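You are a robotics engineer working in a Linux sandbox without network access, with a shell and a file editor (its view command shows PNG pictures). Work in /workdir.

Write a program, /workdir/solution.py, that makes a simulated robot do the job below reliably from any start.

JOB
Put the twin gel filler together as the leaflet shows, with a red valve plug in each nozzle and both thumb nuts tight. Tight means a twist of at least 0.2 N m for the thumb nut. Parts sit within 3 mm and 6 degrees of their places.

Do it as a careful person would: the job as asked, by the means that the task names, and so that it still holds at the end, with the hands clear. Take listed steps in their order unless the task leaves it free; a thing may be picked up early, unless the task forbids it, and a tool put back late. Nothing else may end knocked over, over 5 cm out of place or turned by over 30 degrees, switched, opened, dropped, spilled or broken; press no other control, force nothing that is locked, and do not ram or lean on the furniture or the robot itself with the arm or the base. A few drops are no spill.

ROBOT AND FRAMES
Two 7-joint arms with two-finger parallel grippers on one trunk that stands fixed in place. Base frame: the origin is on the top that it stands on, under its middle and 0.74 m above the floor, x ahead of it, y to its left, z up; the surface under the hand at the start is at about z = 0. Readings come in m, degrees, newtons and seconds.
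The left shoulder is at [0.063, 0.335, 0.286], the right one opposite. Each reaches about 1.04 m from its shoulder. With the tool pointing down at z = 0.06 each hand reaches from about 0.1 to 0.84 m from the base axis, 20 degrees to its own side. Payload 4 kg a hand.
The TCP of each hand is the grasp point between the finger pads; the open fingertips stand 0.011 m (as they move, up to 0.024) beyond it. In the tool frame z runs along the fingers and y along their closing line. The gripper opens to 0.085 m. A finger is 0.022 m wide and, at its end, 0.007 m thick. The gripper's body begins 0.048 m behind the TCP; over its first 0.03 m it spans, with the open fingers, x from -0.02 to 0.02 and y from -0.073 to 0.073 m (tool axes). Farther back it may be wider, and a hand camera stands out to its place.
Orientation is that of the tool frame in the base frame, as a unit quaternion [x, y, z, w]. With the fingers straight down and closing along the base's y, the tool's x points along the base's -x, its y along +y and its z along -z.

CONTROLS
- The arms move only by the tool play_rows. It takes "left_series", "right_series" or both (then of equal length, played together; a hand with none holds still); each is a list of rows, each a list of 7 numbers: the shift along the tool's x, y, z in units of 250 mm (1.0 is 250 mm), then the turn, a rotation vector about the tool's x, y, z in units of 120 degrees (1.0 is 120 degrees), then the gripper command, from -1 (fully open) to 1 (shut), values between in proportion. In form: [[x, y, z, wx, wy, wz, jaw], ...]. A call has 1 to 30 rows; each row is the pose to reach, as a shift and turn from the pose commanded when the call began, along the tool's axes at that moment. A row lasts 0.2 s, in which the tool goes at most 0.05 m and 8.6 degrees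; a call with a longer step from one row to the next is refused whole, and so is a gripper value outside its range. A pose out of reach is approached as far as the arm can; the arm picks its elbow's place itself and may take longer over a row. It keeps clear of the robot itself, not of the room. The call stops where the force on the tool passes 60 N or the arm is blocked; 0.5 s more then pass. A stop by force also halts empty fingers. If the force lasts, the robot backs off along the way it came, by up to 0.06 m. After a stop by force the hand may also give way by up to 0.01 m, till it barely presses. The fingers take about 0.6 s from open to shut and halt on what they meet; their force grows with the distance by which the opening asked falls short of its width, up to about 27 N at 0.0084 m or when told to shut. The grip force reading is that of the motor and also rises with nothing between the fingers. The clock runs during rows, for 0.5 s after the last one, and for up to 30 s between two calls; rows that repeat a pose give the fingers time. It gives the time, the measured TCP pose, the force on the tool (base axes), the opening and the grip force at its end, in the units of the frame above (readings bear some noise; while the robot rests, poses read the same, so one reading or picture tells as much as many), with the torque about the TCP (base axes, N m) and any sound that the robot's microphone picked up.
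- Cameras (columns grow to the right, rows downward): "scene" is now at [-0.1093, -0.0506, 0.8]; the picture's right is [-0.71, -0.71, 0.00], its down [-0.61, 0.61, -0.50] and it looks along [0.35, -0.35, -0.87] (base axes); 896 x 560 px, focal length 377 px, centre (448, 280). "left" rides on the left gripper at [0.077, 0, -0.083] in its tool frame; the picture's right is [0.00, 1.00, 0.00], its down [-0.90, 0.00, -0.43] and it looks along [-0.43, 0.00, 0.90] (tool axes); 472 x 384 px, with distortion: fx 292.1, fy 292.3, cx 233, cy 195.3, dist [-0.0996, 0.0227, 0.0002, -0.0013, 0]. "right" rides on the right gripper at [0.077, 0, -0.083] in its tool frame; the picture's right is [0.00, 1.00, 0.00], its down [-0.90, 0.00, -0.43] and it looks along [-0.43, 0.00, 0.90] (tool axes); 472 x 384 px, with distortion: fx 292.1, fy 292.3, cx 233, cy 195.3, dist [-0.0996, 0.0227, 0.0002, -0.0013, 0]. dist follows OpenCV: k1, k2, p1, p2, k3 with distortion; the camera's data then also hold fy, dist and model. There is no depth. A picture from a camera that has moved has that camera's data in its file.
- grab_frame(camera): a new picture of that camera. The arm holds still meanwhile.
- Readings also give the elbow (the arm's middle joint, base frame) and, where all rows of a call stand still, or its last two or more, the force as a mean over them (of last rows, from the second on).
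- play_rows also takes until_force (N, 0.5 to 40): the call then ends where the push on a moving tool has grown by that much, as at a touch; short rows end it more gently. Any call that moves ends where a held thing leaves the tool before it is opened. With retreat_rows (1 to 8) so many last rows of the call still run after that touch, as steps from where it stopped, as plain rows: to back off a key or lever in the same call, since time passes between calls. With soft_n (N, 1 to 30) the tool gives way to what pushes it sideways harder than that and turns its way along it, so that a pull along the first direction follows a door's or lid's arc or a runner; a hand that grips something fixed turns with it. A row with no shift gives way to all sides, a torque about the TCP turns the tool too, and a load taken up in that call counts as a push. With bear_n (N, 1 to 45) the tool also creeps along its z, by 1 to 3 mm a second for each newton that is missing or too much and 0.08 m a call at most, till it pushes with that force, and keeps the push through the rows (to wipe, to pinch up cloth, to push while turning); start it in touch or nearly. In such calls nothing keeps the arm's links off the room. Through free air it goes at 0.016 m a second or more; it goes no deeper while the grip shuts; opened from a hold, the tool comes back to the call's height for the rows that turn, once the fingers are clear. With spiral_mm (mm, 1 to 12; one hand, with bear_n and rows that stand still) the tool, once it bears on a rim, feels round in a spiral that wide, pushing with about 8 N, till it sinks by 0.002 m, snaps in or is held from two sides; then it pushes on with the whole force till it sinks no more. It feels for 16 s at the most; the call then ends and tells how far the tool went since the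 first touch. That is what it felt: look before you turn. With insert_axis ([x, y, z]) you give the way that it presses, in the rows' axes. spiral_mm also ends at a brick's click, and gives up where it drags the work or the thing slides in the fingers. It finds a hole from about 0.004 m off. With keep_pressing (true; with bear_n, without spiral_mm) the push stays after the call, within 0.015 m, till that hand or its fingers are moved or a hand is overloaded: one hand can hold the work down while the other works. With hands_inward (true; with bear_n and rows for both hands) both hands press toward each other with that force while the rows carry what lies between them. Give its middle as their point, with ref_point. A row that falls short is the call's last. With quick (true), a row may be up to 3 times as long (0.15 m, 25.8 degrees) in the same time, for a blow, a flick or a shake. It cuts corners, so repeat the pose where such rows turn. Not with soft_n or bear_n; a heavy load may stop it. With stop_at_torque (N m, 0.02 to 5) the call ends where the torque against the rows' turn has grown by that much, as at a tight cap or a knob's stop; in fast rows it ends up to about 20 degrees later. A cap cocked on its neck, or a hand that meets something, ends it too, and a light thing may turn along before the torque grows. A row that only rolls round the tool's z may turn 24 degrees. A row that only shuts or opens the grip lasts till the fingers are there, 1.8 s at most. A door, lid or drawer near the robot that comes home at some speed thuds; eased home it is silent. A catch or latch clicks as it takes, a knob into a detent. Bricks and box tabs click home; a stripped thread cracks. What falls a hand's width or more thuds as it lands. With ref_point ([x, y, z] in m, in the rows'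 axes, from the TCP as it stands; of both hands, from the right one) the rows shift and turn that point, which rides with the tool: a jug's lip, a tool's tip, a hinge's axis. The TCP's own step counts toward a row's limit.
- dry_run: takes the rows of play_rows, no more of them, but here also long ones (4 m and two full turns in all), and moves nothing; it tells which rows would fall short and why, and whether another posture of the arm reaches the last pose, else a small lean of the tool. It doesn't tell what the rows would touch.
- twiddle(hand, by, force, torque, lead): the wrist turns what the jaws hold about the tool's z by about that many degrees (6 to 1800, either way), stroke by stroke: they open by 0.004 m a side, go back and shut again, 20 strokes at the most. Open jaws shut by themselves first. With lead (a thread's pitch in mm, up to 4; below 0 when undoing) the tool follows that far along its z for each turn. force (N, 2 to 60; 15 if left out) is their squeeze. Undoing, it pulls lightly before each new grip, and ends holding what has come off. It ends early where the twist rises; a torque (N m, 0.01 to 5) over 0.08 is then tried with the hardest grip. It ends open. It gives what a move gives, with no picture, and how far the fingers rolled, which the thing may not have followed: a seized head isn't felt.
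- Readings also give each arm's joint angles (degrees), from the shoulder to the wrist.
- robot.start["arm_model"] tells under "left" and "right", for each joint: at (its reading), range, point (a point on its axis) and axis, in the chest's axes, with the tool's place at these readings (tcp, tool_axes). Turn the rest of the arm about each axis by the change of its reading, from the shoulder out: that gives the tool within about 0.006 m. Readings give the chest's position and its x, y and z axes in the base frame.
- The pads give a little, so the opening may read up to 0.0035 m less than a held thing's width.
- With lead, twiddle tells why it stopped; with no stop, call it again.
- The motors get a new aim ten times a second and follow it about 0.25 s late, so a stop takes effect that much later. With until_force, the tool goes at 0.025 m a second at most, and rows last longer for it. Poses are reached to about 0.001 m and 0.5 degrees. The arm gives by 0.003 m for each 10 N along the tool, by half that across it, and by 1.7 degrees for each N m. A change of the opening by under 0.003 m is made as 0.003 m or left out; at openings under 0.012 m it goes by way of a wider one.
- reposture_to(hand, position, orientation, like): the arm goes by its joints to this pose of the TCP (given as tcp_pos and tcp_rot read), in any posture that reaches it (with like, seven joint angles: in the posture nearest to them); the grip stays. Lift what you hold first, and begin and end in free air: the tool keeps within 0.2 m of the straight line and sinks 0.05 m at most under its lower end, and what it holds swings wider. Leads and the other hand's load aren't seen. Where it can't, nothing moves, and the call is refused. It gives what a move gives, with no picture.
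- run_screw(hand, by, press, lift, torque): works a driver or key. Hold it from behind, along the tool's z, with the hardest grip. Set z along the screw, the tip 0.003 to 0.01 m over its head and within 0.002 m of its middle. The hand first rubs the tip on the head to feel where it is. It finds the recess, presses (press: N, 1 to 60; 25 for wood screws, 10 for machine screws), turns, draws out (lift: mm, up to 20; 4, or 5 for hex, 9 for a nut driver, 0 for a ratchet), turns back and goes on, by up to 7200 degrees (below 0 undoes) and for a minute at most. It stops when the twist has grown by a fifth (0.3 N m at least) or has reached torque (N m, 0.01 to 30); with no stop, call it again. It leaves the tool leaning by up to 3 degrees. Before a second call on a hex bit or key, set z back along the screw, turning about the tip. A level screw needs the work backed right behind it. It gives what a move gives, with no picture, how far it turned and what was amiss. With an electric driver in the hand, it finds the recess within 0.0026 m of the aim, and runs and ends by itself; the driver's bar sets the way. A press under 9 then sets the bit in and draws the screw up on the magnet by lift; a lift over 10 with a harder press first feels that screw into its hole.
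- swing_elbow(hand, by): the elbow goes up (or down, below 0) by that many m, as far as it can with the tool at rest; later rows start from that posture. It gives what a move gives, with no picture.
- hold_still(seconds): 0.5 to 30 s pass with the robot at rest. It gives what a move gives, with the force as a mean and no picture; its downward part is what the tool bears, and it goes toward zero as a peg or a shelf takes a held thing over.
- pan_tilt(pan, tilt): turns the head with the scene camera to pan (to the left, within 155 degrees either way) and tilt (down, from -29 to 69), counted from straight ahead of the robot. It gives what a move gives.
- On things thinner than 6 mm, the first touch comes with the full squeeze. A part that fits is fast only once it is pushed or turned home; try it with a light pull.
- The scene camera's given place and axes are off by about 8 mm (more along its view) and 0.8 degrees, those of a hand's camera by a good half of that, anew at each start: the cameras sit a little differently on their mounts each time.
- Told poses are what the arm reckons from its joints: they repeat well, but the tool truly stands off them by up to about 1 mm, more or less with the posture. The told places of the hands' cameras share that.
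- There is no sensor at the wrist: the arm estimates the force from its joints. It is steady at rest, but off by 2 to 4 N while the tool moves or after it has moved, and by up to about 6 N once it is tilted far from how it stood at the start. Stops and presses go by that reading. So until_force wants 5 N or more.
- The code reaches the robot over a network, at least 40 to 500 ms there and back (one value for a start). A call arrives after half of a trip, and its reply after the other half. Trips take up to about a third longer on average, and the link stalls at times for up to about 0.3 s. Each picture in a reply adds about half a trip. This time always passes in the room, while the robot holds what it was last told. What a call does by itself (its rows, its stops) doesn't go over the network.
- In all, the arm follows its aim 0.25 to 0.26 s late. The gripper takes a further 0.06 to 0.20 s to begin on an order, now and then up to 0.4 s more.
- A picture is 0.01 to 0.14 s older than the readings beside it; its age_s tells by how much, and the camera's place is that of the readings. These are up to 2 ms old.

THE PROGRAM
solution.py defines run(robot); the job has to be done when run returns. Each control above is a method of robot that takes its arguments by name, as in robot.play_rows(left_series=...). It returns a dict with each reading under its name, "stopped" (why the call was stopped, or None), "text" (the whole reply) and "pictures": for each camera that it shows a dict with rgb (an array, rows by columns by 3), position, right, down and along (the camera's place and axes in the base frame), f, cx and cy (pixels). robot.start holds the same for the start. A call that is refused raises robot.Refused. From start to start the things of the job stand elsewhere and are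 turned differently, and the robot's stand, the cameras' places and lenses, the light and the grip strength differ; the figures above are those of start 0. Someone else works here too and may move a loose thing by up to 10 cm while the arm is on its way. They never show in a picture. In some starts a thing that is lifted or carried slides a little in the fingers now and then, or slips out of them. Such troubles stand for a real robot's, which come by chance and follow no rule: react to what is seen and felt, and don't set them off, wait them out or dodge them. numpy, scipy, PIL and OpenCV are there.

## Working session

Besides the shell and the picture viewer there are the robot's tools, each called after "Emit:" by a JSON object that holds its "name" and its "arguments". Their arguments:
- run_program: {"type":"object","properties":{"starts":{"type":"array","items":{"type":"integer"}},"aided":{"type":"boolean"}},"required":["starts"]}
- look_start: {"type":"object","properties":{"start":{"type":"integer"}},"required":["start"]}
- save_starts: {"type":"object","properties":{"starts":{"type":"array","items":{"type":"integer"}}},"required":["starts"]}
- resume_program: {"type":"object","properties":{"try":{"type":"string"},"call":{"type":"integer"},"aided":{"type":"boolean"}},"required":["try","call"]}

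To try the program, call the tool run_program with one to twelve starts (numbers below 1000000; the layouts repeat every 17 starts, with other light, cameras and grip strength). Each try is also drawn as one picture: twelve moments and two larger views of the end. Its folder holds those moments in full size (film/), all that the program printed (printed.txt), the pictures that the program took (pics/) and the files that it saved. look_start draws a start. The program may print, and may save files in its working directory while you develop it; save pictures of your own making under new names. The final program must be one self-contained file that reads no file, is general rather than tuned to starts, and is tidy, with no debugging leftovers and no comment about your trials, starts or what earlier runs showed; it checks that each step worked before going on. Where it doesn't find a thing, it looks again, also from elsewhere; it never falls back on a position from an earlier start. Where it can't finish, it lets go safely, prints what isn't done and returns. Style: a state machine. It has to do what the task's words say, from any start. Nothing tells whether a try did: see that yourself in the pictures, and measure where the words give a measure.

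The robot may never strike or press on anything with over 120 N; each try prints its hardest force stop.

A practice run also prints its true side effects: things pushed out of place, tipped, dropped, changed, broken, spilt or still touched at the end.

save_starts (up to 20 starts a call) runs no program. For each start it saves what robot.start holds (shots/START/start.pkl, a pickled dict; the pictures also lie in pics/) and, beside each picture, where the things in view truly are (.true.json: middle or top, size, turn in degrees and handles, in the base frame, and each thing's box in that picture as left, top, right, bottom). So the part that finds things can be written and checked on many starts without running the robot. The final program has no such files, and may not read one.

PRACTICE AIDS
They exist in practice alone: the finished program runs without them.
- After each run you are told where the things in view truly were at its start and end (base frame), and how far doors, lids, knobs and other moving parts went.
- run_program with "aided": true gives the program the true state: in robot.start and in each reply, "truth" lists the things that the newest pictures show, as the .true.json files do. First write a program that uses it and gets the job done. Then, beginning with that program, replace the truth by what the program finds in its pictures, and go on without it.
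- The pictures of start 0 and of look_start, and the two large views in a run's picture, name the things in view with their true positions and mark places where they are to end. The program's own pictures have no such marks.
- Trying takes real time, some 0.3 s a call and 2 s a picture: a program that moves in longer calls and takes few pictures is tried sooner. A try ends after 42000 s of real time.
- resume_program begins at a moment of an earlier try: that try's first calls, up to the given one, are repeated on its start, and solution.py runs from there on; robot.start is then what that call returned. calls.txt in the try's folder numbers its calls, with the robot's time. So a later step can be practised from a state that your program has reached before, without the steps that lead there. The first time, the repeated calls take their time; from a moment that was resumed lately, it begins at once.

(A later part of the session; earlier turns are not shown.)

```bash
cd /workdir && python3 -c "
import pickle, json
for i in range(17):
    s=pickle.load(open(f'shots/{i}/start.pkl','rb'))
    print('== start',i, 'L',s['left_tcp_pos'],s['left_tcp_rot'],'R',s['right_tcp_pos'],s['right_tcp_rot'],'head',s['head pan, tilt'], s['chest position'], s['pictures']['scene']['position'])
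    t=json.load(open(f'shots/{i}/pics/000_scene.true.json'))
    for th in t['things']:
        print('   ',th['name'],th['centre'],th['size'],th['yaw'],th['tilt'],th['foot_top_z'], {k:v for k,v in th.items() if k not in ('name','centre','size','yaw','tilt','foot_top_z','box')})
"
python3 -c "
from PIL import Image
import pickle
for g in range(3):
    W=Image.new('RGB',(896*2,560*3))
    for j in range(6):
        i=g*6+j
        if i>16: break
        s=pickle.load(open(f'shots/{i}/start.pkl','rb'))
        W.paste(Image.fromarray(s['pictures']['scene']['rgb']),((j%2)*896,(j//2)*560))
    W.save(f'/tmp/scenes{g}.png')
"
```

```text
== start 0 L [0.543, -0.0143, 0.2957] [0.0, 1.0, 0.0, 0.0] R [0.4045, -0.5314, 0.3537] [0.0, 1.0, 0.0, 0.0] head [-45.0, 60.2] [-0.0001, 0.0002, 0.2857] [-0.1093 -0.0506  0.8   ]
    drip pan [0.528, -0.55, 0.015] [0.124, 0.058, 0.016] -45.0 14 [0.0, 0.03] {}
    nozzle plate [0.679, -0.516, 0.022] [0.19, 0.05, 0.008] 135.0 0 [0.018, 0.026] {}
    nozzle [0.272, 0.008, 0.021] [0.042, 0.042, 0.041] -81.0 0 [0.0, 0.041] {}
    valve plug [0.521, -0.181, 0.018] [0.016, 0.016, 0.02] -66.0 0 [0.008, 0.028] {}
    barrel [0.43, -0.477, 0.028] [0.04, 0.04, 0.056] -175.0 0 [0.0, 0.056] {}
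    piston [0.347, -0.341, 0.055] [0.033, 0.033, 0.095] -149.0 0 [0.008, 0.103] {}
    nozzle [0.32, -0.15, 0.029] [0.042, 0.042, 0.041] 130.0 0 [0.008, 0.049] {}
    valve plug [0.233, -0.146, 0.018] [0.016, 0.016, 0.02] -56.0 0 [0.008, 0.028] {}
    barrel [0.448, -0.119, 0.036] [0.04, 0.04, 0.056] -4.0 0 [0.008, 0.064] {}
    piston [0.21, -0.217, 0.055] [0.033, 0.033, 0.095] 29.0 0 [0.008, 0.103] {}
    clamp plate [0.738, -0.457, 0.022] [0.19, 0.05, 0.008] 135.0 0 [0.018, 0.026] {}
    push bar [0.436, -0.029, 0.015] [0.11, 0.022, 0.014] -45.0 0 [0.008, 0.022] {}
    thumb nut [0.4, -0.064, 0.014] [0.026, 0.026, 0.012] -48.0 0 [0.008, 0.02] {}
    thumb nut [0.163, -0.101, 0.006] [0.026, 0.026, 0.012] -61.0 0 [0.0, 0.012] {}
    leaflet [0.252, -0.57, 0.133] [0.42, 0.193, 0.265] 146.0 0 [0.0, 0.265] {}
    filler base [0.499, -0.35, 0.092] [0.2, 0.11, 0.168] 135.0 0 [0.008, 0.176] {}
== start 1 L [0.4583, -0.0399, 0.3636] [0.0, 1.0, 0.0, 0.001] R [0.3618, -0.5118, 0.3518] [-0.001, 1.0, 0.001, -0.001] head [-26.3, 55.9] [0.0002, -0.0, 0.2858] [-0.0908 -0.0342  0.8053]
    drip pan [0.595, -0.612, 0.016] [0.124, 0.058, 0.016] 120.0 10 [0.0, 0.031] {}
    nozzle plate [0.679, -0.516, 0.022] [0.19, 0.05, 0.008] 135.0 0 [0.018, 0.026] {}
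    nozzle [0.284, -0.307, 0.021] [0.042, 0.042, 0.041] 137.0 0 [0.0, 0.041] {}
    valve plug [0.467, -0.041, 0.018] [0.016, 0.016, 0.02] 3.0 0 [0.008, 0.028] {}
    barrel [0.359, -0.418, 0.028] [0.04, 0.04, 0.056] 1.0 0 [0.0, 0.056] {}
    piston [0.344, -0.339, 0.055] [0.033, 0.033, 0.095] 47.0 0 [0.008, 0.103] {}
    nozzle [0.235, -0.146, 0.029] [0.042, 0.042, 0.041] -114.0 0 [0.008, 0.049] {}
    valve plug [0.363, -0.006, 0.018] [0.016, 0.016, 0.02] -7.0 0 [0.008, 0.028] {}
    barrel [0.313, -0.155, 0.036] [0.04, 0.04, 0.056] -44.0 0 [0.008, 0.064] {}
    piston [0.205, -0.062, 0.047] [0.033, 0.033, 0.095] 165.0 0 [0.0, 0.095] {}
    clamp plate [0.738, -0.457, 0.022] [0.19, 0.05, 0.008] 135.0 0 [0.018, 0.026] {}
    push bar [0.53, -0.239, 0.015] [0.11, 0.022, 0.014] 145.0 0 [0.008, 0.022] {}
    thumb nut [0.39, -0.22, 0.014] [0.026, 0.026, 0.012] -53.0 0 [0.008, 0.02] {}
    thumb nut [0.301, 0.034, 0.006] [0.026, 0.026, 0.012] -84.0 0 [0.0, 0.012] {}
    leaflet [0.291, -0.59, 0.133] [0.42, 0.193, 0.265] 128.0 0 [0.0, 0.265] {}
    filler base [0.499, -0.35, 0.092] [0.2, 0.11, 0.168] 135.0 0 [0.008, 0.176] {}
== start 2 L [0.4109, 0.6302, 0.2873] [0.001, 1.0, 0.0, 0.0] R [0.3715, 0.0602, 0.3451] [0.001, 1.0, 0.001, -0.001] head [45.7, 56.3] [-0.0, -0.0, 0.2858] [-0.1066  0.0548  0.8051]
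    drip pan [0.667, 0.489, 0.014] [0.124, 0.058, 0.016] 32.0 8 [0.0, 0.028] {}
    nozzle plate [0.658, 0.679, 0.022] [0.19, 0.05, 0.008] -135.0 0 [0.018, 0.026] {}
    nozzle [0.363, 0.221, 0.029] [0.042, 0.042, 0.041] 95.0 0 [0.008, 0.049] {}
    valve plug [0.339, 0.6, 0.018] [0.016, 0.016, 0.02] -10.0 0 [0.008, 0.028] {}
    barrel [0.401, 0.371, 0.036] [0.04, 0.04, 0.056] -173.0 0 [0.008, 0.064] {}
    piston [0.597, 0.385, 0.047] [0.033, 0.033, 0.095] -123.0 0 [0.0, 0.095] {}
    nozzle [0.167, 0.247, 0.021] [0.042, 0.042, 0.041] 155.0 0 [0.0, 0.041] {}
    valve plug [0.437, 0.264, 0.01] [0.016, 0.016, 0.02] 62.0 0 [0.0, 0.02] {}
    barrel [0.224, 0.425, 0.036] [0.04, 0.04, 0.056] -176.0 0 [0.008, 0.064] {}
    piston [0.347, 0.29, 0.055] [0.033, 0.033, 0.095] 130.0 0 [0.008, 0.103] {}
    clamp plate [0.599, 0.737, 0.022] [0.19, 0.05, 0.008] -135.0 0 [0.018, 0.026] {}
    push bar [0.263, 0.515, 0.015] [0.11, 0.022, 0.014] -17.0 0 [0.008, 0.022] {}
    thumb nut [0.294, 0.167, 0.006] [0.026, 0.026, 0.012] -55.0 0 [0.0, 0.012] {}
    thumb nut [0.307, 0.11, 0.006] [0.026, 0.026, 0.012] -158.0 0 [0.0, 0.012] {}
    filler board [0.46, 0.53, 0.018] [0.72, 0.32, 0.036] -135.0 0 [0.0, 0.036] {}
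    filler base [0.492, 0.498, 0.092] [0.2, 0.11, 0.168] -135.0 0 [0.008, 0.176] {}
== start 3 L [0.4595, -0.0194, 0.3626] [-0.001, 1.0, 0.0, -0.001] R [0.3902, -0.4847, 0.2952] [0.0, 1.0, -0.001, 0.0] head [-15.9, 57.7] [0.0, -0.0001, 0.2859] [-0.088  -0.0206  0.8033]
    drip pan [0.591, -0.611, 0.016] [0.124, 0.058, 0.016] 177.0 7 [0.0, 0.031] {}
    nozzle plate [0.644, -0.481, 0.022] [0.19, 0.05, 0.008] 135.0 0 [0.018, 0.026] {}
    nozzle [0.162, -0.061, 0.021] [0.042, 0.042, 0.041] -137.0 0 [0.0, 0.041] {}
    valve plug [0.559, -0.188, 0.018] [0.016, 0.016, 0.02] -161.0 0 [0.008, 0.028] {}
    barrel [0.354, -0.198, 0.036] [0.04, 0.04, 0.056] 135.0 0 [0.008, 0.064] {}
    piston [0.403, -0.382, 0.055] [0.033, 0.033, 0.095] -70.0 0 [0.008, 0.103] {}
    nozzle [0.22, -0.267, 0.021] [0.042, 0.042, 0.041] 135.0 0 [0.0, 0.041] {}
    valve plug [0.145, -0.117, 0.01] [0.016, 0.016, 0.02] 169.0 0 [0.0, 0.02] {}
    barrel [0.272, -0.207, 0.036] [0.04, 0.04, 0.056] 104.0 0 [0.008, 0.064] {}
    piston [0.199, 0.008, 0.047] [0.033, 0.033, 0.095] -33.0 0 [0.0, 0.095] {}
    clamp plate [0.702, -0.422, 0.022] [0.19, 0.05, 0.008] 135.0 0 [0.018, 0.026] {}
    push bar [0.477, -0.112, 0.015] [0.11, 0.022, 0.014] 154.0 0 [0.008, 0.022] {}
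    thumb nut [0.207, -0.099, 0.014] [0.026, 0.026, 0.012] -22.0 0 [0.008, 0.02] {}
    thumb nut [0.32, 0.069, 0.01] [0.026, 0.026, 0.012] 93.0 20 [-0.002, 0.022] {}
    leaflet [0.257, -0.597, 0.133] [0.42, 0.193, 0.265] 132.0 0 [0.0, 0.265] {}
    filler base [0.463, -0.314, 0.092] [0.2, 0.11, 0.168] 135.0 0 [0.008, 0.176] {}
== start 4 L [0.4594, -0.0212, 0.3633] [0.0, 1.0, 0.0, 0.0] R [0.3954, -0.4678, 0.3511] [-0.001, 1.0, 0.0, 0.0] head [-37.3, 53.9] [-0.0001, -0.0, 0.2859] [-0.0969 -0.0482  0.8083]
    drip pan [0.668, -0.662, 0.016] [0.124, 0.058, 0.016] -151.0 0 [0.008, 0.024] {}
    nozzle plate [0.679, -0.516, 0.022] [0.19, 0.05, 0.008] 135.0 0 [0.018, 0.026] {}
    nozzle [0.144, -0.194, 0.021] [0.042, 0.042, 0.041] -52.0 0 [0.0, 0.041] {}
    valve plug [0.733, -0.31, 0.018] [0.016, 0.016, 0.02] -176.0 0 [0.008, 0.028] {}
    barrel [0.304, -0.354, 0.028] [0.04, 0.04, 0.056] -127.0 0 [0.0, 0.056] {}
    piston [0.157, -0.101, 0.047] [0.033, 0.033, 0.095] -158.0 0 [0.0, 0.095] {}
    nozzle [0.249, -0.245, 0.029] [0.042, 0.042, 0.041] -73.0 0 [0.008, 0.049] {}
    valve plug [0.311, -0.291, 0.018] [0.016, 0.016, 0.02] -177.0 0 [0.008, 0.028] {}
    barrel [0.296, 0.005, 0.028] [0.04, 0.04, 0.056] -84.0 0 [0.0, 0.056] {}
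    piston [0.335, -0.147, 0.055] [0.033, 0.033, 0.095] 172.0 0 [0.008, 0.103] {}
    clamp plate [0.738, -0.457, 0.022] [0.19, 0.05, 0.008] 135.0 0 [0.018, 0.026] {}
    push bar [0.501, -0.08, 0.015] [0.11, 0.022, 0.014] -8.0 0 [0.008, 0.022] {}
    thumb nut [0.4, -0.21, 0.014] [0.026, 0.026, 0.012] 71.0 0 [0.008, 0.02] {}
    thumb nut [0.364, -0.066, 0.014] [0.026, 0.026, 0.012] -46.0 0 [0.008, 0.02] {}
    leaflet [0.259, -0.595, 0.133] [0.42, 0.193, 0.265] 151.0 0 [0.0, 0.265] {}
    filler base [0.499, -0.35, 0.092] [0.2, 0.11, 0.168] 135.0 0 [0.008, 0.176] {}
== start 5 L [0.459, -0.0286, 0.3636] [0.0, 1.0, 0.0, 0.0] R [0.4892, -0.5444, 0.3098] [0.0, 1.0, 0.0, 0.0] head [-24.4, 55.7] [0.0001, 0.0, 0.2858] [-0.0896 -0.0319  0.8059]
    drip pan [0.511, -0.537, 0.015] [0.124, 0.058, 0.016] 129.0 11 [0.0, 0.029] {}
    nozzle plate [0.679, -0.516, 0.022] [0.19, 0.05, 0.008] 135.0 0 [0.018, 0.026] {}
    nozzle [0.4, -0.012, 0.029] [0.042, 0.042, 0.041] -149.0 0 [0.008, 0.049] {}
    valve plug [0.648, -0.244, 0.018] [0.016, 0.016, 0.02] 28.0 0 [0.008, 0.028] {}
    barrel [0.407, -0.452, 0.032] [0.04, 0.04, 0.056] -36.0 13 [-0.001, 0.064] {}
    piston [0.318, -0.415, 0.03] [0.033, 0.033, 0.095] -68.0 72 [-0.007, 0.067] {}
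    nozzle [0.268, -0.173, 0.029] [0.042, 0.042, 0.041] 116.0 0 [0.008, 0.049] {}
    valve plug [0.334, -0.245, 0.018] [0.016, 0.016, 0.02] 104.0 0 [0.008, 0.028] {}
    barrel [0.254, -0.318, 0.028] [0.04, 0.04, 0.056] 43.0 0 [0.0, 0.056] {}
    piston [0.321, -0.134, 0.055] [0.033, 0.033, 0.095] -35.0 0 [0.008, 0.103] {}
    clamp plate [0.738, -0.457, 0.022] [0.19, 0.05, 0.008] 135.0 0 [0.018, 0.026] {}
    push bar [0.551, -0.161, 0.015] [0.11, 0.022, 0.014] 50.0 0 [0.008, 0.022] {}
    thumb nut [0.195, -0.228, 0.01] [0.026, 0.026, 0.012] -2.0 19 [-0.002, 0.022] {}
    thumb nut [0.252, -0.075, 0.011] [0.026, 0.026, 0.012] 44.0 24 [0.0, 0.022] {}
    leaflet [0.266, -0.53, 0.133] [0.42, 0.193, 0.265] 137.0 0 [0.0, 0.265] {}
    filler base [0.499, -0.35, 0.092] [0.2, 0.11, 0.168] 135.0 0 [0.008, 0.176] {}
== start 6 L [0.4594, -0.0228, 0.3634] [-0.001, 1.0, 0.0, 0.0] R [0.4203, -0.4877, 0.3197] [-0.001, 1.0, 0.0, 0.001] head [-25.0, 56.1] [0.0, 0.0, 0.2858] [-0.0904 -0.0325  0.8053]
    drip pan [0.574, -0.568, 0.016] [0.124, 0.058, 0.016] 171.0 0 [0.008, 0.024] {}
    nozzle plate [0.679, -0.516, 0.022] [0.19, 0.05, 0.008] 135.0 0 [0.018, 0.026] {}
    nozzle [0.33, -0.085, 0.029] [0.042, 0.042, 0.041] 170.0 0 [0.008, 0.049] {}
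    valve plug [0.482, -0.162, 0.018] [0.016, 0.016, 0.02] 53.0 0 [0.008, 0.028] {}
    barrel [0.315, -0.305, 0.036] [0.04, 0.04, 0.056] -171.0 0 [0.008, 0.064] {}
    piston [0.464, -0.457, 0.055] [0.033, 0.033, 0.095] -125.0 0 [0.008, 0.103] {}
    nozzle [0.474, -0.08, 0.029] [0.042, 0.042, 0.041] -86.0 0 [0.008, 0.049] {}
    valve plug [0.368, -0.179, 0.018] [0.016, 0.016, 0.02] -42.0 0 [0.008, 0.028] {}
    barrel [0.166, -0.103, 0.028] [0.04, 0.04, 0.056] -10.0 0 [0.0, 0.056] {}
    piston [0.155, -0.215, 0.047] [0.033, 0.033, 0.095] 4.0 0 [0.0, 0.095] {}
    clamp plate [0.738, -0.457, 0.022] [0.19, 0.05, 0.008] 135.0 0 [0.018, 0.026] {}
    push bar [0.792, -0.367, 0.015] [0.11, 0.022, 0.014] -165.0 0 [0.008, 0.022] {}
    thumb nut [0.306, -0.176, 0.014] [0.026, 0.026, 0.012] -11.0 0 [0.008, 0.02] {}
    thumb nut [0.43, -0.146, 0.014] [0.026, 0.026, 0.012] -72.0 0 [0.008, 0.02] {}
    leaflet [0.269, -0.599, 0.133] [0.42, 0.193, 0.265] 124.0 0 [0.0, 0.265] {}
    filler base [0.499, -0.35, 0.092] [0.2, 0.11, 0.168] 135.0 0 [0.008, 0.176] {}
== start 7 L [0.4555, -0.0625, 0.3638] [0.0, 1.0, -0.001, 0.0] R [0.506, -0.5385, 0.2853] [0.0, 1.0, 0.0, 0.001] head [-39.9, 59.4] [0.0001, -0.0001, 0.2859] [-0.1043 -0.0466  0.801 ]
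    drip pan [0.618, -0.653, 0.015] [0.124, 0.058, 0.016] -100.0 6 [0.0, 0.029] {}
    nozzle plate [0.679, -0.516, 0.022] [0.19, 0.05, 0.008] 135.0 0 [0.018, 0.026] {}
    nozzle [0.197, -0.128, 0.021] [0.042, 0.042, 0.041] -50.0 0 [0.0, 0.041] {}
    valve plug [0.677, -0.293, 0.018] [0.016, 0.016, 0.02] -118.0 0 [0.008, 0.028] {}
    barrel [0.39, -0.399, 0.036] [0.04, 0.04, 0.056] 101.0 0 [0.008, 0.064] {}
    piston [0.281, -0.411, 0.011] [0.033, 0.033, 0.095] 153.0 100 [-0.019, 0.041] {}
    nozzle [0.144, -0.197, 0.021] [0.042, 0.042, 0.041] -29.0 0 [0.0, 0.041] {}
    valve plug [0.257, -0.226, 0.018] [0.016, 0.016, 0.02] 168.0 0 [0.008, 0.028] {}
    barrel [0.363, 0.002, 0.036] [0.04, 0.04, 0.056] 90.0 0 [0.008, 0.064] {}
    piston [0.443, -0.117, 0.055] [0.033, 0.033, 0.095] 167.0 0 [0.008, 0.103] {}
    clamp plate [0.738, -0.457, 0.022] [0.19, 0.05, 0.008] 135.0 0 [0.018, 0.026] {}
    push bar [0.501, -0.536, 0.013] [0.11, 0.022, 0.014] 41.0 7 [0.0, 0.027] {}
    thumb nut [0.302, -0.165, 0.014] [0.026, 0.026, 0.012] -167.0 0 [0.008, 0.02] {}
    thumb nut [0.24, -0.031, 0.006] [0.026, 0.026, 0.012] -61.0 0 [0.0, 0.012] {}
    filler base [0.499, -0.35, 0.092] [0.2, 0.11, 0.168] 135.0 0 [0.008, 0.176] {}
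    leaflet [0.244, -0.586, 0.133] [0.42, 0.193, 0.265] 132.0 0 [0.0, 0.265] {}
== start 8 L [0.46, -0.0008, 0.3637] [0.0, 1.0, -0.001, 0.0] R [0.485, -0.5491, 0.2931] [0.001, 1.0, 0.0, 0.001] head [-36.6, 54.9] [-0.0, -0.0, 0.2859] [-0.0972 -0.0466  0.807 ]
    drip pan [0.561, -0.59, 0.014] [0.124, 0.058, 0.016] -34.0 9 [0.0, 0.029] {}
    nozzle plate [0.679, -0.516, 0.022] [0.19, 0.05, 0.008] 135.0 0 [0.018, 0.026] {}
    nozzle [0.219, -0.069, 0.021] [0.042, 0.042, 0.041] -62.0 0 [0.0, 0.041] {}
    valve plug [0.599, -0.237, 0.018] [0.016, 0.016, 0.02] -17.0 0 [0.008, 0.028] {}
    barrel [0.389, -0.233, 0.036] [0.04, 0.04, 0.056] 135.0 0 [0.008, 0.064] {}
    piston [0.356, -0.417, 0.047] [0.033, 0.033, 0.095] 44.0 0 [0.0, 0.095] {}
    nozzle [0.326, 0.018, 0.021] [0.042, 0.042, 0.041] 85.0 0 [0.0, 0.041] {}
    valve plug [0.233, -0.291, 0.01] [0.016, 0.016, 0.02] 171.0 180 [0.0, 0.02] {}
    barrel [0.166, -0.139, 0.028] [0.04, 0.04, 0.056] 169.0 0 [0.0, 0.056] {}
    piston [0.231, 0.011, 0.011] [0.033, 0.033, 0.095] -133.0 100 [-0.017, 0.038] {}
    clamp plate [0.738, -0.457, 0.022] [0.19, 0.05, 0.008] 135.0 0 [0.018, 0.026] {}
    push bar [0.52, -0.1, 0.015] [0.11, 0.022, 0.014] 108.0 0 [0.008, 0.022] {}
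    thumb nut [0.444, -0.047, 0.014] [0.026, 0.026, 0.012] 9.0 0 [0.008, 0.02] {}
    thumb nut [0.354, -0.157, 0.014] [0.026, 0.026, 0.012] 125.0 0 [0.008, 0.02] {}
    leaflet [0.307, -0.586, 0.133] [0.42, 0.193, 0.265] 131.0 0 [0.0, 0.265] {}
    filler base [0.499, -0.35, 0.092] [0.2, 0.11, 0.168] 135.0 0 [0.008, 0.176] {}
== start 9 L [0.5435, -0.0016, 0.2957] [0.0, 1.0, 0.0, 0.0] R [0.4907, -0.5658, 0.2856] [0.001, 1.0, -0.001, 0.001] head [-29.4, 60.7] [-0.0001, -0.0001, 0.2859] [-0.0981 -0.0348  0.7994]
    drip pan [0.649, -0.643, 0.016] [0.124, 0.058, 0.016] -32.0 0 [0.008, 0.024] {}
    nozzle plate [0.679, -0.516, 0.022] [0.19, 0.05, 0.008] 135.0 0 [0.018, 0.026] {}
    nozzle [0.156, -0.158, 0.021] [0.042, 0.042, 0.041] -107.0 0 [0.0, 0.041] {}
    valve plug [0.554, -0.221, 0.018] [0.016, 0.016, 0.02] 163.0 0 [0.008, 0.028] {}
    barrel [0.408, -0.397, 0.036] [0.04, 0.04, 0.056] 168.0 0 [0.008, 0.064] {}
    piston [0.426, -0.516, 0.034] [0.033, 0.033, 0.095] -71.0 65 [-0.007, 0.075] {}
    nozzle [0.272, -0.236, 0.029] [0.042, 0.042, 0.041] -9.0 0 [0.008, 0.049] {}
    valve plug [0.339, -0.272, 0.018] [0.016, 0.016, 0.02] 56.0 0 [0.008, 0.028] {}
    barrel [0.464, -0.117, 0.036] [0.04, 0.04, 0.056] 20.0 0 [0.008, 0.064] {}
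    piston [0.425, -0.059, 0.055] [0.033, 0.033, 0.095] 18.0 0 [0.008, 0.103] {}
    clamp plate [0.738, -0.457, 0.022] [0.19, 0.05, 0.008] 135.0 0 [0.018, 0.026] {}
    push bar [0.624, -0.285, 0.015] [0.11, 0.022, 0.014] 179.0 0 [0.008, 0.022] {}
    thumb nut [0.355, -0.133, 0.014] [0.026, 0.026, 0.012] -97.0 0 [0.008, 0.02] {}
    thumb nut [0.203, -0.063, 0.006] [0.026, 0.026, 0.012] 29.0 0 [0.0, 0.012] {}
    leaflet [0.327, -0.581, 0.133] [0.42, 0.193, 0.265] 140.0 0 [0.0, 0.265] {}
    filler base [0.499, -0.35, 0.092] [0.2, 0.11, 0.168] 135.0 0 [0.008, 0.176] {}
== start 10 L [0.434, 0.523, 0.313] [0.0, 1.0, 0.0, 0.0] R [0.3743, 0.042, 0.3324] [0.001, 1.0, 0.0, 0.001] head [28.7, 54.5] [0.0002, -0.0, 0.2858] [-0.091   0.0378  0.8075]
    drip pan [0.692, 0.525, 0.015] [0.124, 0.058, 0.016] -49.0 6 [0.0, 0.03] {}
    nozzle plate [0.658, 0.679, 0.022] [0.19, 0.05, 0.008] -135.0 0 [0.018, 0.026] {}
    nozzle [0.242, 0.361, 0.029] [0.042, 0.042, 0.041] 122.0 0 [0.008, 0.049] {}
    valve plug [0.468, 0.709, 0.018] [0.016, 0.016, 0.02] 142.0 0 [0.008, 0.028] {}
    barrel [0.375, 0.389, 0.036] [0.04, 0.04, 0.056] -135.0 0 [0.008, 0.064] {}
    piston [0.549, 0.344, 0.047] [0.033, 0.033, 0.095] -164.0 0 [0.0, 0.095] {}
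    nozzle [0.342, 0.192, 0.029] [0.042, 0.042, 0.041] 133.0 0 [0.008, 0.049] {}
    valve plug [0.224, 0.469, 0.018] [0.016, 0.016, 0.02] 110.0 0 [0.008, 0.028] {}
    barrel [0.195, 0.228, 0.028] [0.04, 0.04, 0.056] 80.0 0 [0.0, 0.056] {}
    clamp plate [0.599, 0.737, 0.022] [0.19, 0.05, 0.008] -135.0 0 [0.018, 0.026] {}
    push bar [0.365, 0.546, 0.015] [0.11, 0.022, 0.014] -152.0 0 [0.008, 0.022] {}
    thumb nut [0.163, 0.301, 0.01] [0.026, 0.026, 0.012] 61.0 20 [-0.001, 0.021] {}
    thumb nut [0.261, 0.448, 0.014] [0.026, 0.026, 0.012] 161.0 0 [0.008, 0.02] {}
    filler base [0.492, 0.498, 0.092] [0.2, 0.11, 0.168] -135.0 0 [0.008, 0.176] {}
    filler board [0.46, 0.53, 0.018] [0.72, 0.32, 0.036] -135.0 0 [0.0, 0.036] {}
    leaflet [0.699, 0.22, 0.133] [0.42, 0.193, 0.265] -122.0 0 [0.0, 0.265] {}
== start 11 L [0.4591, -0.0255, 0.3635] [0.0, 1.0, 0.0, 0.0] R [0.4454, -0.5391, 0.2974] [0.0, 1.0, 0.0, 0.0] head [-28.8, 60.3] [0.0, -0.0001, 0.2858] [-0.0974 -0.0345  0.7999]
    drip pan [0.604, -0.543, 0.016] [0.124, 0.058, 0.016] -47.0 0 [0.008, 0.024] {}
    nozzle plate [0.679, -0.516, 0.022] [0.19, 0.05, 0.008] 135.0 0 [0.018, 0.026] {}
    nozzle [0.188, -0.249, 0.021] [0.042, 0.042, 0.041] -174.0 0 [0.0, 0.041] {}
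    valve plug [0.501, -0.185, 0.018] [0.016, 0.016, 0.02] 47.0 0 [0.008, 0.028] {}
    barrel [0.295, -0.353, 0.028] [0.04, 0.04, 0.056] -3.0 0 [0.0, 0.056] {}
    piston [0.348, -0.401, 0.047] [0.033, 0.033, 0.095] -78.0 0 [0.0, 0.095] {}
    nozzle [0.279, -0.237, 0.029] [0.042, 0.042, 0.041] -9.0 0 [0.008, 0.049] {}
    valve plug [0.311, -0.089, 0.018] [0.016, 0.016, 0.02] -58.0 0 [0.008, 0.028] {}
    barrel [0.371, -0.11, 0.036] [0.04, 0.04, 0.056] 72.0 0 [0.008, 0.064] {}
    piston [0.125, -0.179, 0.047] [0.033, 0.033, 0.095] -63.0 0 [0.0, 0.095] {}
    clamp plate [0.738, -0.457, 0.022] [0.19, 0.05, 0.008] 135.0 0 [0.018, 0.026] {}
    push bar [0.632, -0.297, 0.015] [0.11, 0.022, 0.014] 148.0 0 [0.008, 0.022] {}
    thumb nut [0.451, -0.114, 0.014] [0.026, 0.026, 0.012] -101.0 0 [0.008, 0.02] {}
    thumb nut [0.187, -0.154, 0.014] [0.026, 0.026, 0.012] -125.0 0 [0.008, 0.02] {}
    leaflet [0.267, -0.594, 0.133] [0.42, 0.193, 0.265] 132.0 0 [0.0, 0.265] {}
    filler base [0.499, -0.35, 0.092] [0.2, 0.11, 0.168] 135.0 0 [0.008, 0.176] {}
== start 12 L [0.5434, 0.0004, 0.2944] [-0.001, 1.0, 0.0, 0.0] R [0.4453, -0.5211, 0.3455] [-0.001, 1.0, -0.001, 0.001] head [-18.5, 49.8] [-0.0, 0.0, 0.2856] [-0.0804 -0.0266  0.8141]
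    drip pan [0.673, -0.655, 0.016] [0.124, 0.058, 0.016] -17.0 0 [0.008, 0.024] {}
    nozzle plate [0.679, -0.516, 0.022] [0.19, 0.05, 0.008] 135.0 0 [0.018, 0.026] {}
    nozzle [0.381, -0.202, 0.029] [0.042, 0.042, 0.041] 133.0 0 [0.008, 0.049] {}
    valve plug [0.496, -0.073, 0.018] [0.016, 0.016, 0.02] 46.0 0 [0.008, 0.028] {}
    barrel [0.337, -0.385, 0.028] [0.04, 0.04, 0.056] -170.0 0 [0.0, 0.056] {}
    piston [0.405, -0.46, 0.047] [0.033, 0.033, 0.095] -30.0 0 [0.0, 0.095] {}
    nozzle [0.233, -0.061, 0.021] [0.042, 0.042, 0.041] 118.0 0 [0.0, 0.041] {}
    valve plug [0.184, -0.158, 0.018] [0.016, 0.016, 0.02] 31.0 0 [0.008, 0.028] {}
    barrel [0.467, -0.129, 0.036] [0.04, 0.04, 0.056] -80.0 0 [0.008, 0.064] {}
    piston [0.255, 0.042, 0.011] [0.033, 0.033, 0.095] 76.0 100 [-0.017, 0.038] {}
    clamp plate [0.738, -0.457, 0.022] [0.19, 0.05, 0.008] 135.0 0 [0.018, 0.026] {}
    push bar [0.68, -0.29, 0.015] [0.11, 0.022, 0.014] -48.0 0 [0.008, 0.022] {}
    thumb nut [0.239, -0.298, 0.006] [0.026, 0.026, 0.012] 40.0 0 [0.0, 0.012] {}
    thumb nut [0.354, -0.056, 0.014] [0.026, 0.026, 0.012] -142.0 0 [0.008, 0.02] {}
    leaflet [0.292, -0.605, 0.133] [0.42, 0.193, 0.265] 126.0 0 [0.0, 0.265] {}
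    filler base [0.499, -0.35, 0.092] [0.2, 0.11, 0.168] 135.0 0 [0.008, 0.176] {}
== start 13 L [0.4573, -0.0389, 0.3638] [0.001, 1.0, 0.001, 0.001] R [0.4377, -0.6066, 0.2557] [-0.001, 1.0, 0.0, -0.001] head [-15.4, 58.2] [0.0001, -0.0001, 0.2858] [-0.0884 -0.0197  0.8026]
    drip pan [0.651, -0.65, 0.016] [0.124, 0.058, 0.016] 110.0 0 [0.008, 0.024] {}
    nozzle plate [0.679, -0.516, 0.022] [0.19, 0.05, 0.008] 135.0 0 [0.018, 0.026] {}
    nozzle [0.18, -0.091, 0.021] [0.042, 0.042, 0.041] -114.0 0 [0.0, 0.041] {}
    valve plug [0.495, -0.481, 0.018] [0.016, 0.016, 0.02] 18.0 0 [0.008, 0.028] {}
    barrel [0.325, -0.303, 0.036] [0.04, 0.04, 0.056] 95.0 0 [0.008, 0.064] {}
    piston [0.332, -0.457, 0.011] [0.033, 0.033, 0.095] 171.0 100 [-0.017, 0.039] {}
    nozzle [0.442, -0.059, 0.029] [0.042, 0.042, 0.041] -80.0 0 [0.008, 0.049] {}
    valve plug [0.211, -0.238, 0.01] [0.016, 0.016, 0.02] 36.0 0 [0.0, 0.02] {}
    barrel [0.182, -0.19, 0.036] [0.04, 0.04, 0.056] -160.0 0 [0.008, 0.064] {}
    piston [0.342, 0.054, 0.047] [0.033, 0.033, 0.095] 33.0 0 [0.0, 0.095] {}
    clamp plate [0.738, -0.457, 0.022] [0.19, 0.05, 0.008] 135.0 0 [0.018, 0.026] {}
    push bar [0.629, -0.282, 0.015] [0.11, 0.022, 0.014] -48.0 0 [0.008, 0.022] {}
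    thumb nut [0.274, -0.003, 0.006] [0.026, 0.026, 0.012] 56.0 0 [0.0, 0.012] {}
    thumb nut [0.223, -0.142, 0.014] [0.026, 0.026, 0.012] -81.0 0 [0.008, 0.02] {}
    leaflet [0.284, -0.622, 0.133] [0.42, 0.193, 0.265] 131.0 0 [0.0, 0.265] {}
    filler base [0.499, -0.35, 0.092] [0.2, 0.11, 0.168] 135.0 0 [0.008, 0.176] {}
== start 14 L [0.4598, -0.0025, 0.3611] [0.0, 1.0, 0.0, 0.0] R [0.4225, -0.623, 0.2964] [-0.002, 1.0, 0.0, 0.0] head [-18.6, 58.1] [-0.0001, 0.0001, 0.2858] [-0.0896 -0.0237  0.8027]
    drip pan [0.619, -0.596, 0.016] [0.124, 0.058, 0.016] -62.0 0 [0.008, 0.024] {}
    nozzle plate [0.679, -0.516, 0.022] [0.19, 0.05, 0.008] 135.0 0 [0.018, 0.026] {}
    nozzle [0.334, 0.025, 0.021] [0.042, 0.042, 0.041] -136.0 0 [0.0, 0.041] {}
    valve plug [0.489, -0.199, 0.018] [0.016, 0.016, 0.02] 59.0 0 [0.008, 0.028] {}
    barrel [0.305, -0.351, 0.028] [0.04, 0.04, 0.056] -44.0 0 [0.0, 0.056] {}
    piston [0.385, -0.441, 0.047] [0.033, 0.033, 0.095] 32.0 0 [0.0, 0.095] {}
    nozzle [0.263, -0.024, 0.021] [0.042, 0.042, 0.041] 146.0 0 [0.0, 0.041] {}
    valve plug [0.283, -0.226, 0.018] [0.016, 0.016, 0.02] -1.0 0 [0.008, 0.028] {}
    barrel [0.145, -0.132, 0.028] [0.04, 0.04, 0.056] -108.0 0 [0.0, 0.056] {}
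    piston [0.21, -0.067, 0.047] [0.033, 0.033, 0.095] 46.0 0 [0.0, 0.095] {}
    clamp plate [0.738, -0.457, 0.022] [0.19, 0.05, 0.008] 135.0 0 [0.018, 0.026] {}
    push bar [0.626, -0.256, 0.015] [0.11, 0.022, 0.014] -153.0 0 [0.008, 0.022] {}
    thumb nut [0.416, -0.114, 0.014] [0.026, 0.026, 0.012] -150.0 0 [0.008, 0.02] {}
    thumb nut [0.277, -0.3, 0.011] [0.026, 0.026, 0.012] -149.0 29 [-0.001, 0.024] {}
    leaflet [0.313, -0.6, 0.133] [0.42, 0.193, 0.265] 132.0 0 [0.0, 0.265] {}
    filler base [0.499, -0.35, 0.092] [0.2, 0.11, 0.168] 135.0 0 [0.008, 0.176] {}
== start 15 L [0.4525, -0.082, 0.3362] [-0.001, 1.0, -0.001, 0.0] R [0.3639, -0.5102, 0.3594] [-0.001, 1.0, 0.001, 0.0] head [-26.8, 55.4] [0.0001, 0.0, 0.286] [-0.0906 -0.035   0.8063]
    drip pan [0.606, -0.587, 0.016] [0.124, 0.058, 0.016] 135.0 0 [0.008, 0.024] {}
    nozzle plate [0.679, -0.516, 0.022] [0.19, 0.05, 0.008] 135.0 0 [0.018, 0.026] {}
    nozzle [0.332, -0.167, 0.029] [0.042, 0.042, 0.041] -170.0 0 [0.008, 0.049] {}
    valve plug [0.552, -0.144, 0.018] [0.016, 0.016, 0.02] 164.0 0 [0.008, 0.028] {}
    barrel [0.288, -0.346, 0.028] [0.04, 0.04, 0.056] 58.0 0 [0.0, 0.056] {}
    piston [0.358, -0.284, 0.055] [0.033, 0.033, 0.095] -133.0 0 [0.008, 0.103] {}
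    nozzle [0.393, -0.22, 0.029] [0.042, 0.042, 0.041] -142.0 0 [0.008, 0.049] {}
    valve plug [0.255, -0.225, 0.018] [0.016, 0.016, 0.02] 174.0 0 [0.008, 0.028] {}
    barrel [0.307, 0.033, 0.02] [0.04, 0.04, 0.056] 45.0 90 [-0.008, 0.048] {}
    piston [0.187, -0.166, 0.055] [0.033, 0.033, 0.095] -112.0 0 [0.008, 0.103] {}
    clamp plate [0.738, -0.457, 0.022] [0.19, 0.05, 0.008] 135.0 0 [0.018, 0.026] {}
    push bar [0.607, -0.25, 0.015] [0.11, 0.022, 0.014] 14.0 0 [0.008, 0.022] {}
    thumb nut [0.443, -0.071, 0.014] [0.026, 0.026, 0.012] -78.0 0 [0.008, 0.02] {}
    thumb nut [0.388, -0.032, 0.014] [0.026, 0.026, 0.012] -158.0 0 [0.008, 0.02] {}
    leaflet [0.267, -0.535, 0.133] [0.42, 0.193, 0.265] 135.0 0 [0.0, 0.265] {}
    filler base [0.499, -0.35, 0.092] [0.2, 0.11, 0.168] 135.0 0 [0.008, 0.176] {}
== start 16 L [0.4587, -0.0342, 0.3633] [0.0, 1.0, 0.0, 0.0] R [0.3695, -0.5297, 0.3393] [0.0, 1.0, 0.0, 0.0] head [-40.3, 51.5] [-0.0001, 0.0001, 0.2858] [-0.0973 -0.0531  0.8117]
    drip pan [0.657, -0.634, 0.016] [0.124, 0.058, 0.016] -42.0 0 [0.008, 0.024] {}
    nozzle plate [0.679, -0.516, 0.022] [0.19, 0.05, 0.008] 135.0 0 [0.018, 0.026] {}
    nozzle [0.255, -0.068, 0.021] [0.042, 0.042, 0.041] 113.0 0 [0.0, 0.041] {}
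    valve plug [0.475, -0.15, 0.018] [0.016, 0.016, 0.02] 149.0 0 [0.008, 0.028] {}
    barrel [0.369, -0.367, 0.036] [0.04, 0.04, 0.056] -23.0 0 [0.008, 0.064] {}
    piston [0.281, -0.343, 0.047] [0.033, 0.033, 0.095] 59.0 0 [0.0, 0.095] {}
    nozzle [0.149, -0.149, 0.021] [0.042, 0.042, 0.041] -83.0 0 [0.0, 0.041] {}
    valve plug [0.353, -0.003, 0.018] [0.016, 0.016, 0.02] -109.0 0 [0.008, 0.028] {}
    barrel [0.33, -0.271, 0.036] [0.04, 0.04, 0.056] 20.0 0 [0.008, 0.064] {}
    piston [0.411, -0.173, 0.055] [0.033, 0.033, 0.095] 82.0 0 [0.008, 0.103] {}
    clamp plate [0.738, -0.457, 0.022] [0.19, 0.05, 0.008] 135.0 0 [0.018, 0.026] {}
    push bar [0.545, -0.176, 0.015] [0.11, 0.022, 0.014] 55.0 0 [0.008, 0.022] {}
    thumb nut [0.396, -0.041, 0.014] [0.026, 0.026, 0.012] 11.0 0 [0.008, 0.02] {}
    thumb nut [0.306, -0.1, 0.014] [0.026, 0.026, 0.012] -1.0 0 [0.008, 0.02] {}
    leaflet [0.304, -0.589, 0.133] [0.42, 0.193, 0.265] 130.0 0 [0.0, 0.265] {}
    filler base [0.499, -0.35, 0.092] [0.2, 0.11, 0.168] 135.0 0 [0.008, 0.176] {}
```

View /tmp/scenes0.png

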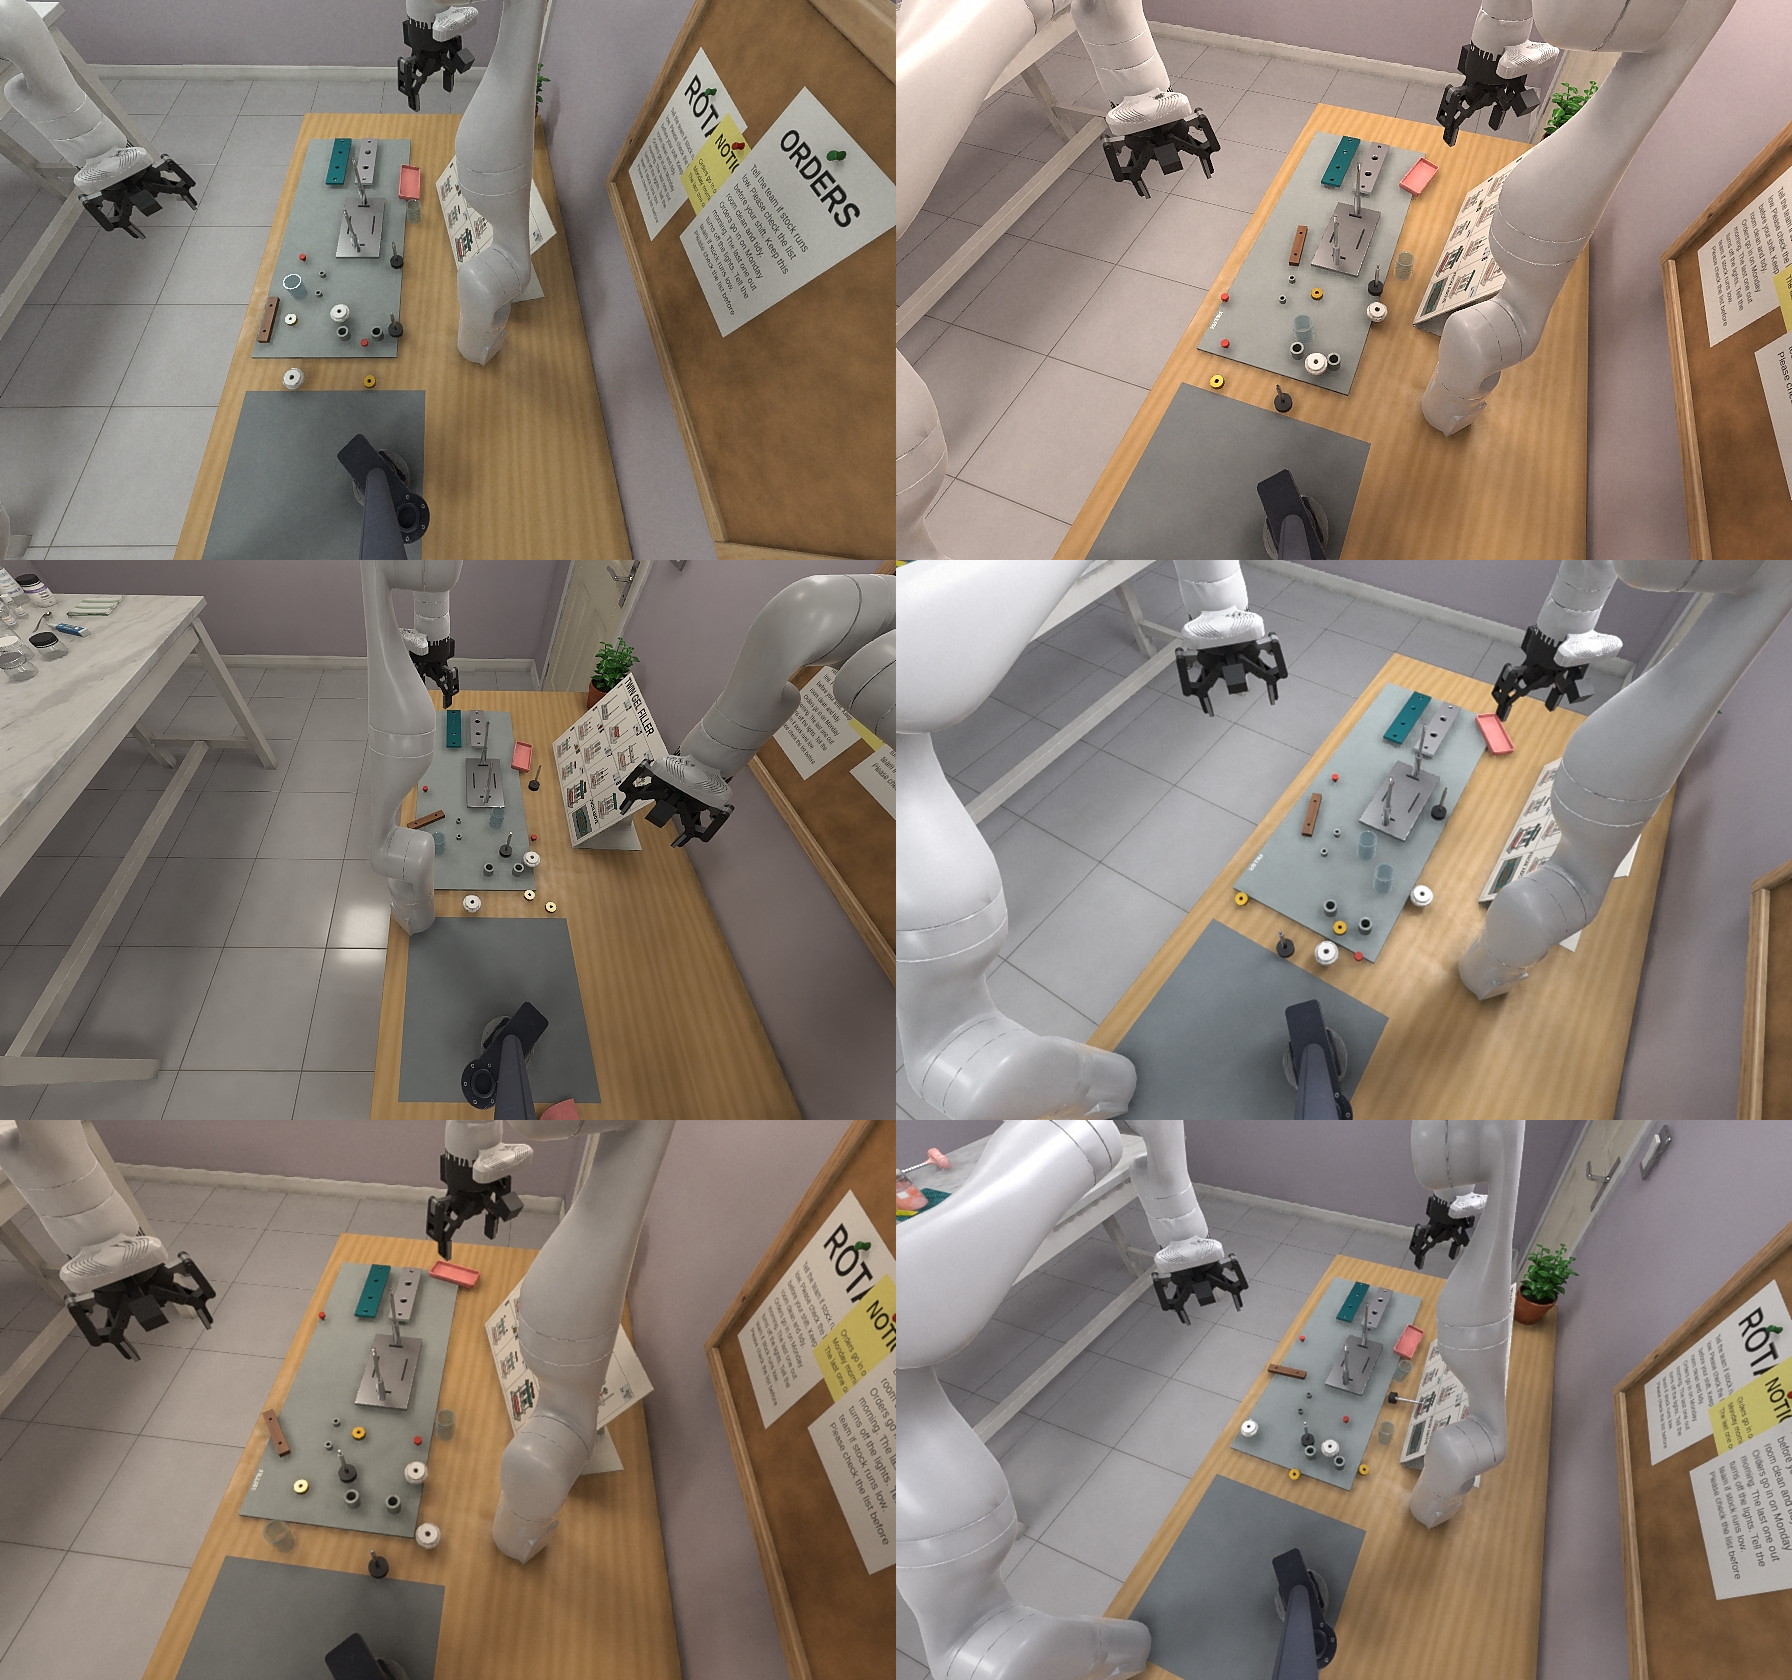

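```bash
mkdir -p /workdir/dev && cd /workdir && cat > dev/base.py <<'EOF'
import numpy as np, pickle
from scipy.spatial.transform import Rotation as Rot
from PIL import Image

def unit(v):
    v=np.asarray(v,float); return v/np.linalg.norm(v)
def frame(z,y):
    z=unit(z); y=np.asarray(y,float); y=unit(y-z*(y@z)); return np.column_stack([np.cross(y,z),y,z])
def down(yaw):
    a=np.radians(yaw); return frame([0,0,-1],[-np.sin(a),np.cos(a),0])
CAM_P=np.array([0.077,0,-0.083]); CAM_R=np.column_stack([[0,1,0],unit([-0.9029,0,-0.43]),unit([-0.43,0,0.9029])])
class Arm:
    def __init__(s,robot,side):
        s.r=robot; s.side=side; s.upd(robot.start); s.jaw=-1
    def upd(s,o):
        s.o=o; s.p=np.array(o[s.side+'_tcp_pos']); s.R=Rot.from_quat(o[s.side+'_tcp_rot']).as_matrix()
        s.q=o[s.side+'_joint angles']; s.w=o[s.side+'_gripper_width']; s.F=np.array(o[s.side+'_contact_force'])
    def rows(s,p,R,jaw=None,step=0.04,astep=8.0):
        jaw=s.jaw if jaw is None else jaw
        d=s.R.T@(np.asarray(p)-s.p); w=Rot.from_matrix(s.R.T@R).as_rotvec(degrees=True)
        n=int(max(1,np.ceil(np.linalg.norm(d)/step),np.ceil(np.linalg.norm(w)/astep)))
        return [[*map(float,d*k/n/0.25),*map(float,w*k/n/120),float(jaw)] for k in range(1,n+1)]
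    def go(s,p,R=None,jaw=None,step=0.04,**kw):
        R=s.R if R is None else R
        if jaw is not None: s.jaw=jaw
        while True:
            rows=s.rows(p,R,step=step)
            o=s.r.play_rows(**{s.side+'_series':rows[:30]},**kw); s.upd(o)
            if len(rows)<=30 or o['stopped']: break
        print('go',np.round(p,3),'->',s.p,s.q,o['stopped'])
        return o
    def look(s,campos,along,right):
        along=unit(along); right=np.asarray(right,float); right=unit(right-along*(right@along))
        Rc=np.column_stack([right,np.cross(along,right),along])
        R=Rc@CAM_R.T
        return s.go(np.asarray(campos)-R@CAM_P,R)
    def snap(s,name,cam=None):
        cam=cam or s.side
        o=s.r.grab_frame(camera=cam); pic=o['pictures'][cam]
        pickle.dump(dict(pic=pic,truth=o.get('truth'),p=s.p,R=s.R),open(name+'.pkl','wb'))
        Image.fromarray(pic['rgb']).save(name+'.png')
        return pic
EOF
cat dev/base.py > solution.py; cat >> solution.py <<'EOF'
def run(robot):
    a=Arm(robot,'right')
    print(robot.start.get('truth'))
    c=np.array([0.699,0.22,0.133]); 
    lf=[t for t in robot.start['truth'] if t['name']=='leaflet']
    print(lf)
    c=np.array(lf[0]['centre']); yaw=np.radians(lf[0]['yaw'])
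    u=np.array([np.cos(yaw),np.sin(yaw),0]); n=np.array([-u[1],u[0],0])
    b=np.array([t for t in robot.start['truth'] if t['name']=='filler base'][0]['centre'])
    if n@(b-c)<0: n=-n
    N=unit(n*0.85+np.array([0,0,0.53])); right=np.cross([0,0,1],n); up=np.cross(N,right)
    l=Arm(robot,'left')
    o=l.go(l.p+[0,0,0.05]); print(o['text']); print(o.keys()); print(o['pictures'].keys())
    l.look(c+N*0.42,-N,right); l.snap('all')
    k=0
    for v in (0.07,-0.05):
        for h in (-0.13,0,0.13):
            l.look(c+N*0.2+right*h+up*v+np.array([0,0,0.05]),-N-np.array([0,0,0.25]),right); l.snap(f'leaf{k}'); k+=1
EOF
```

```text
(no output)
```

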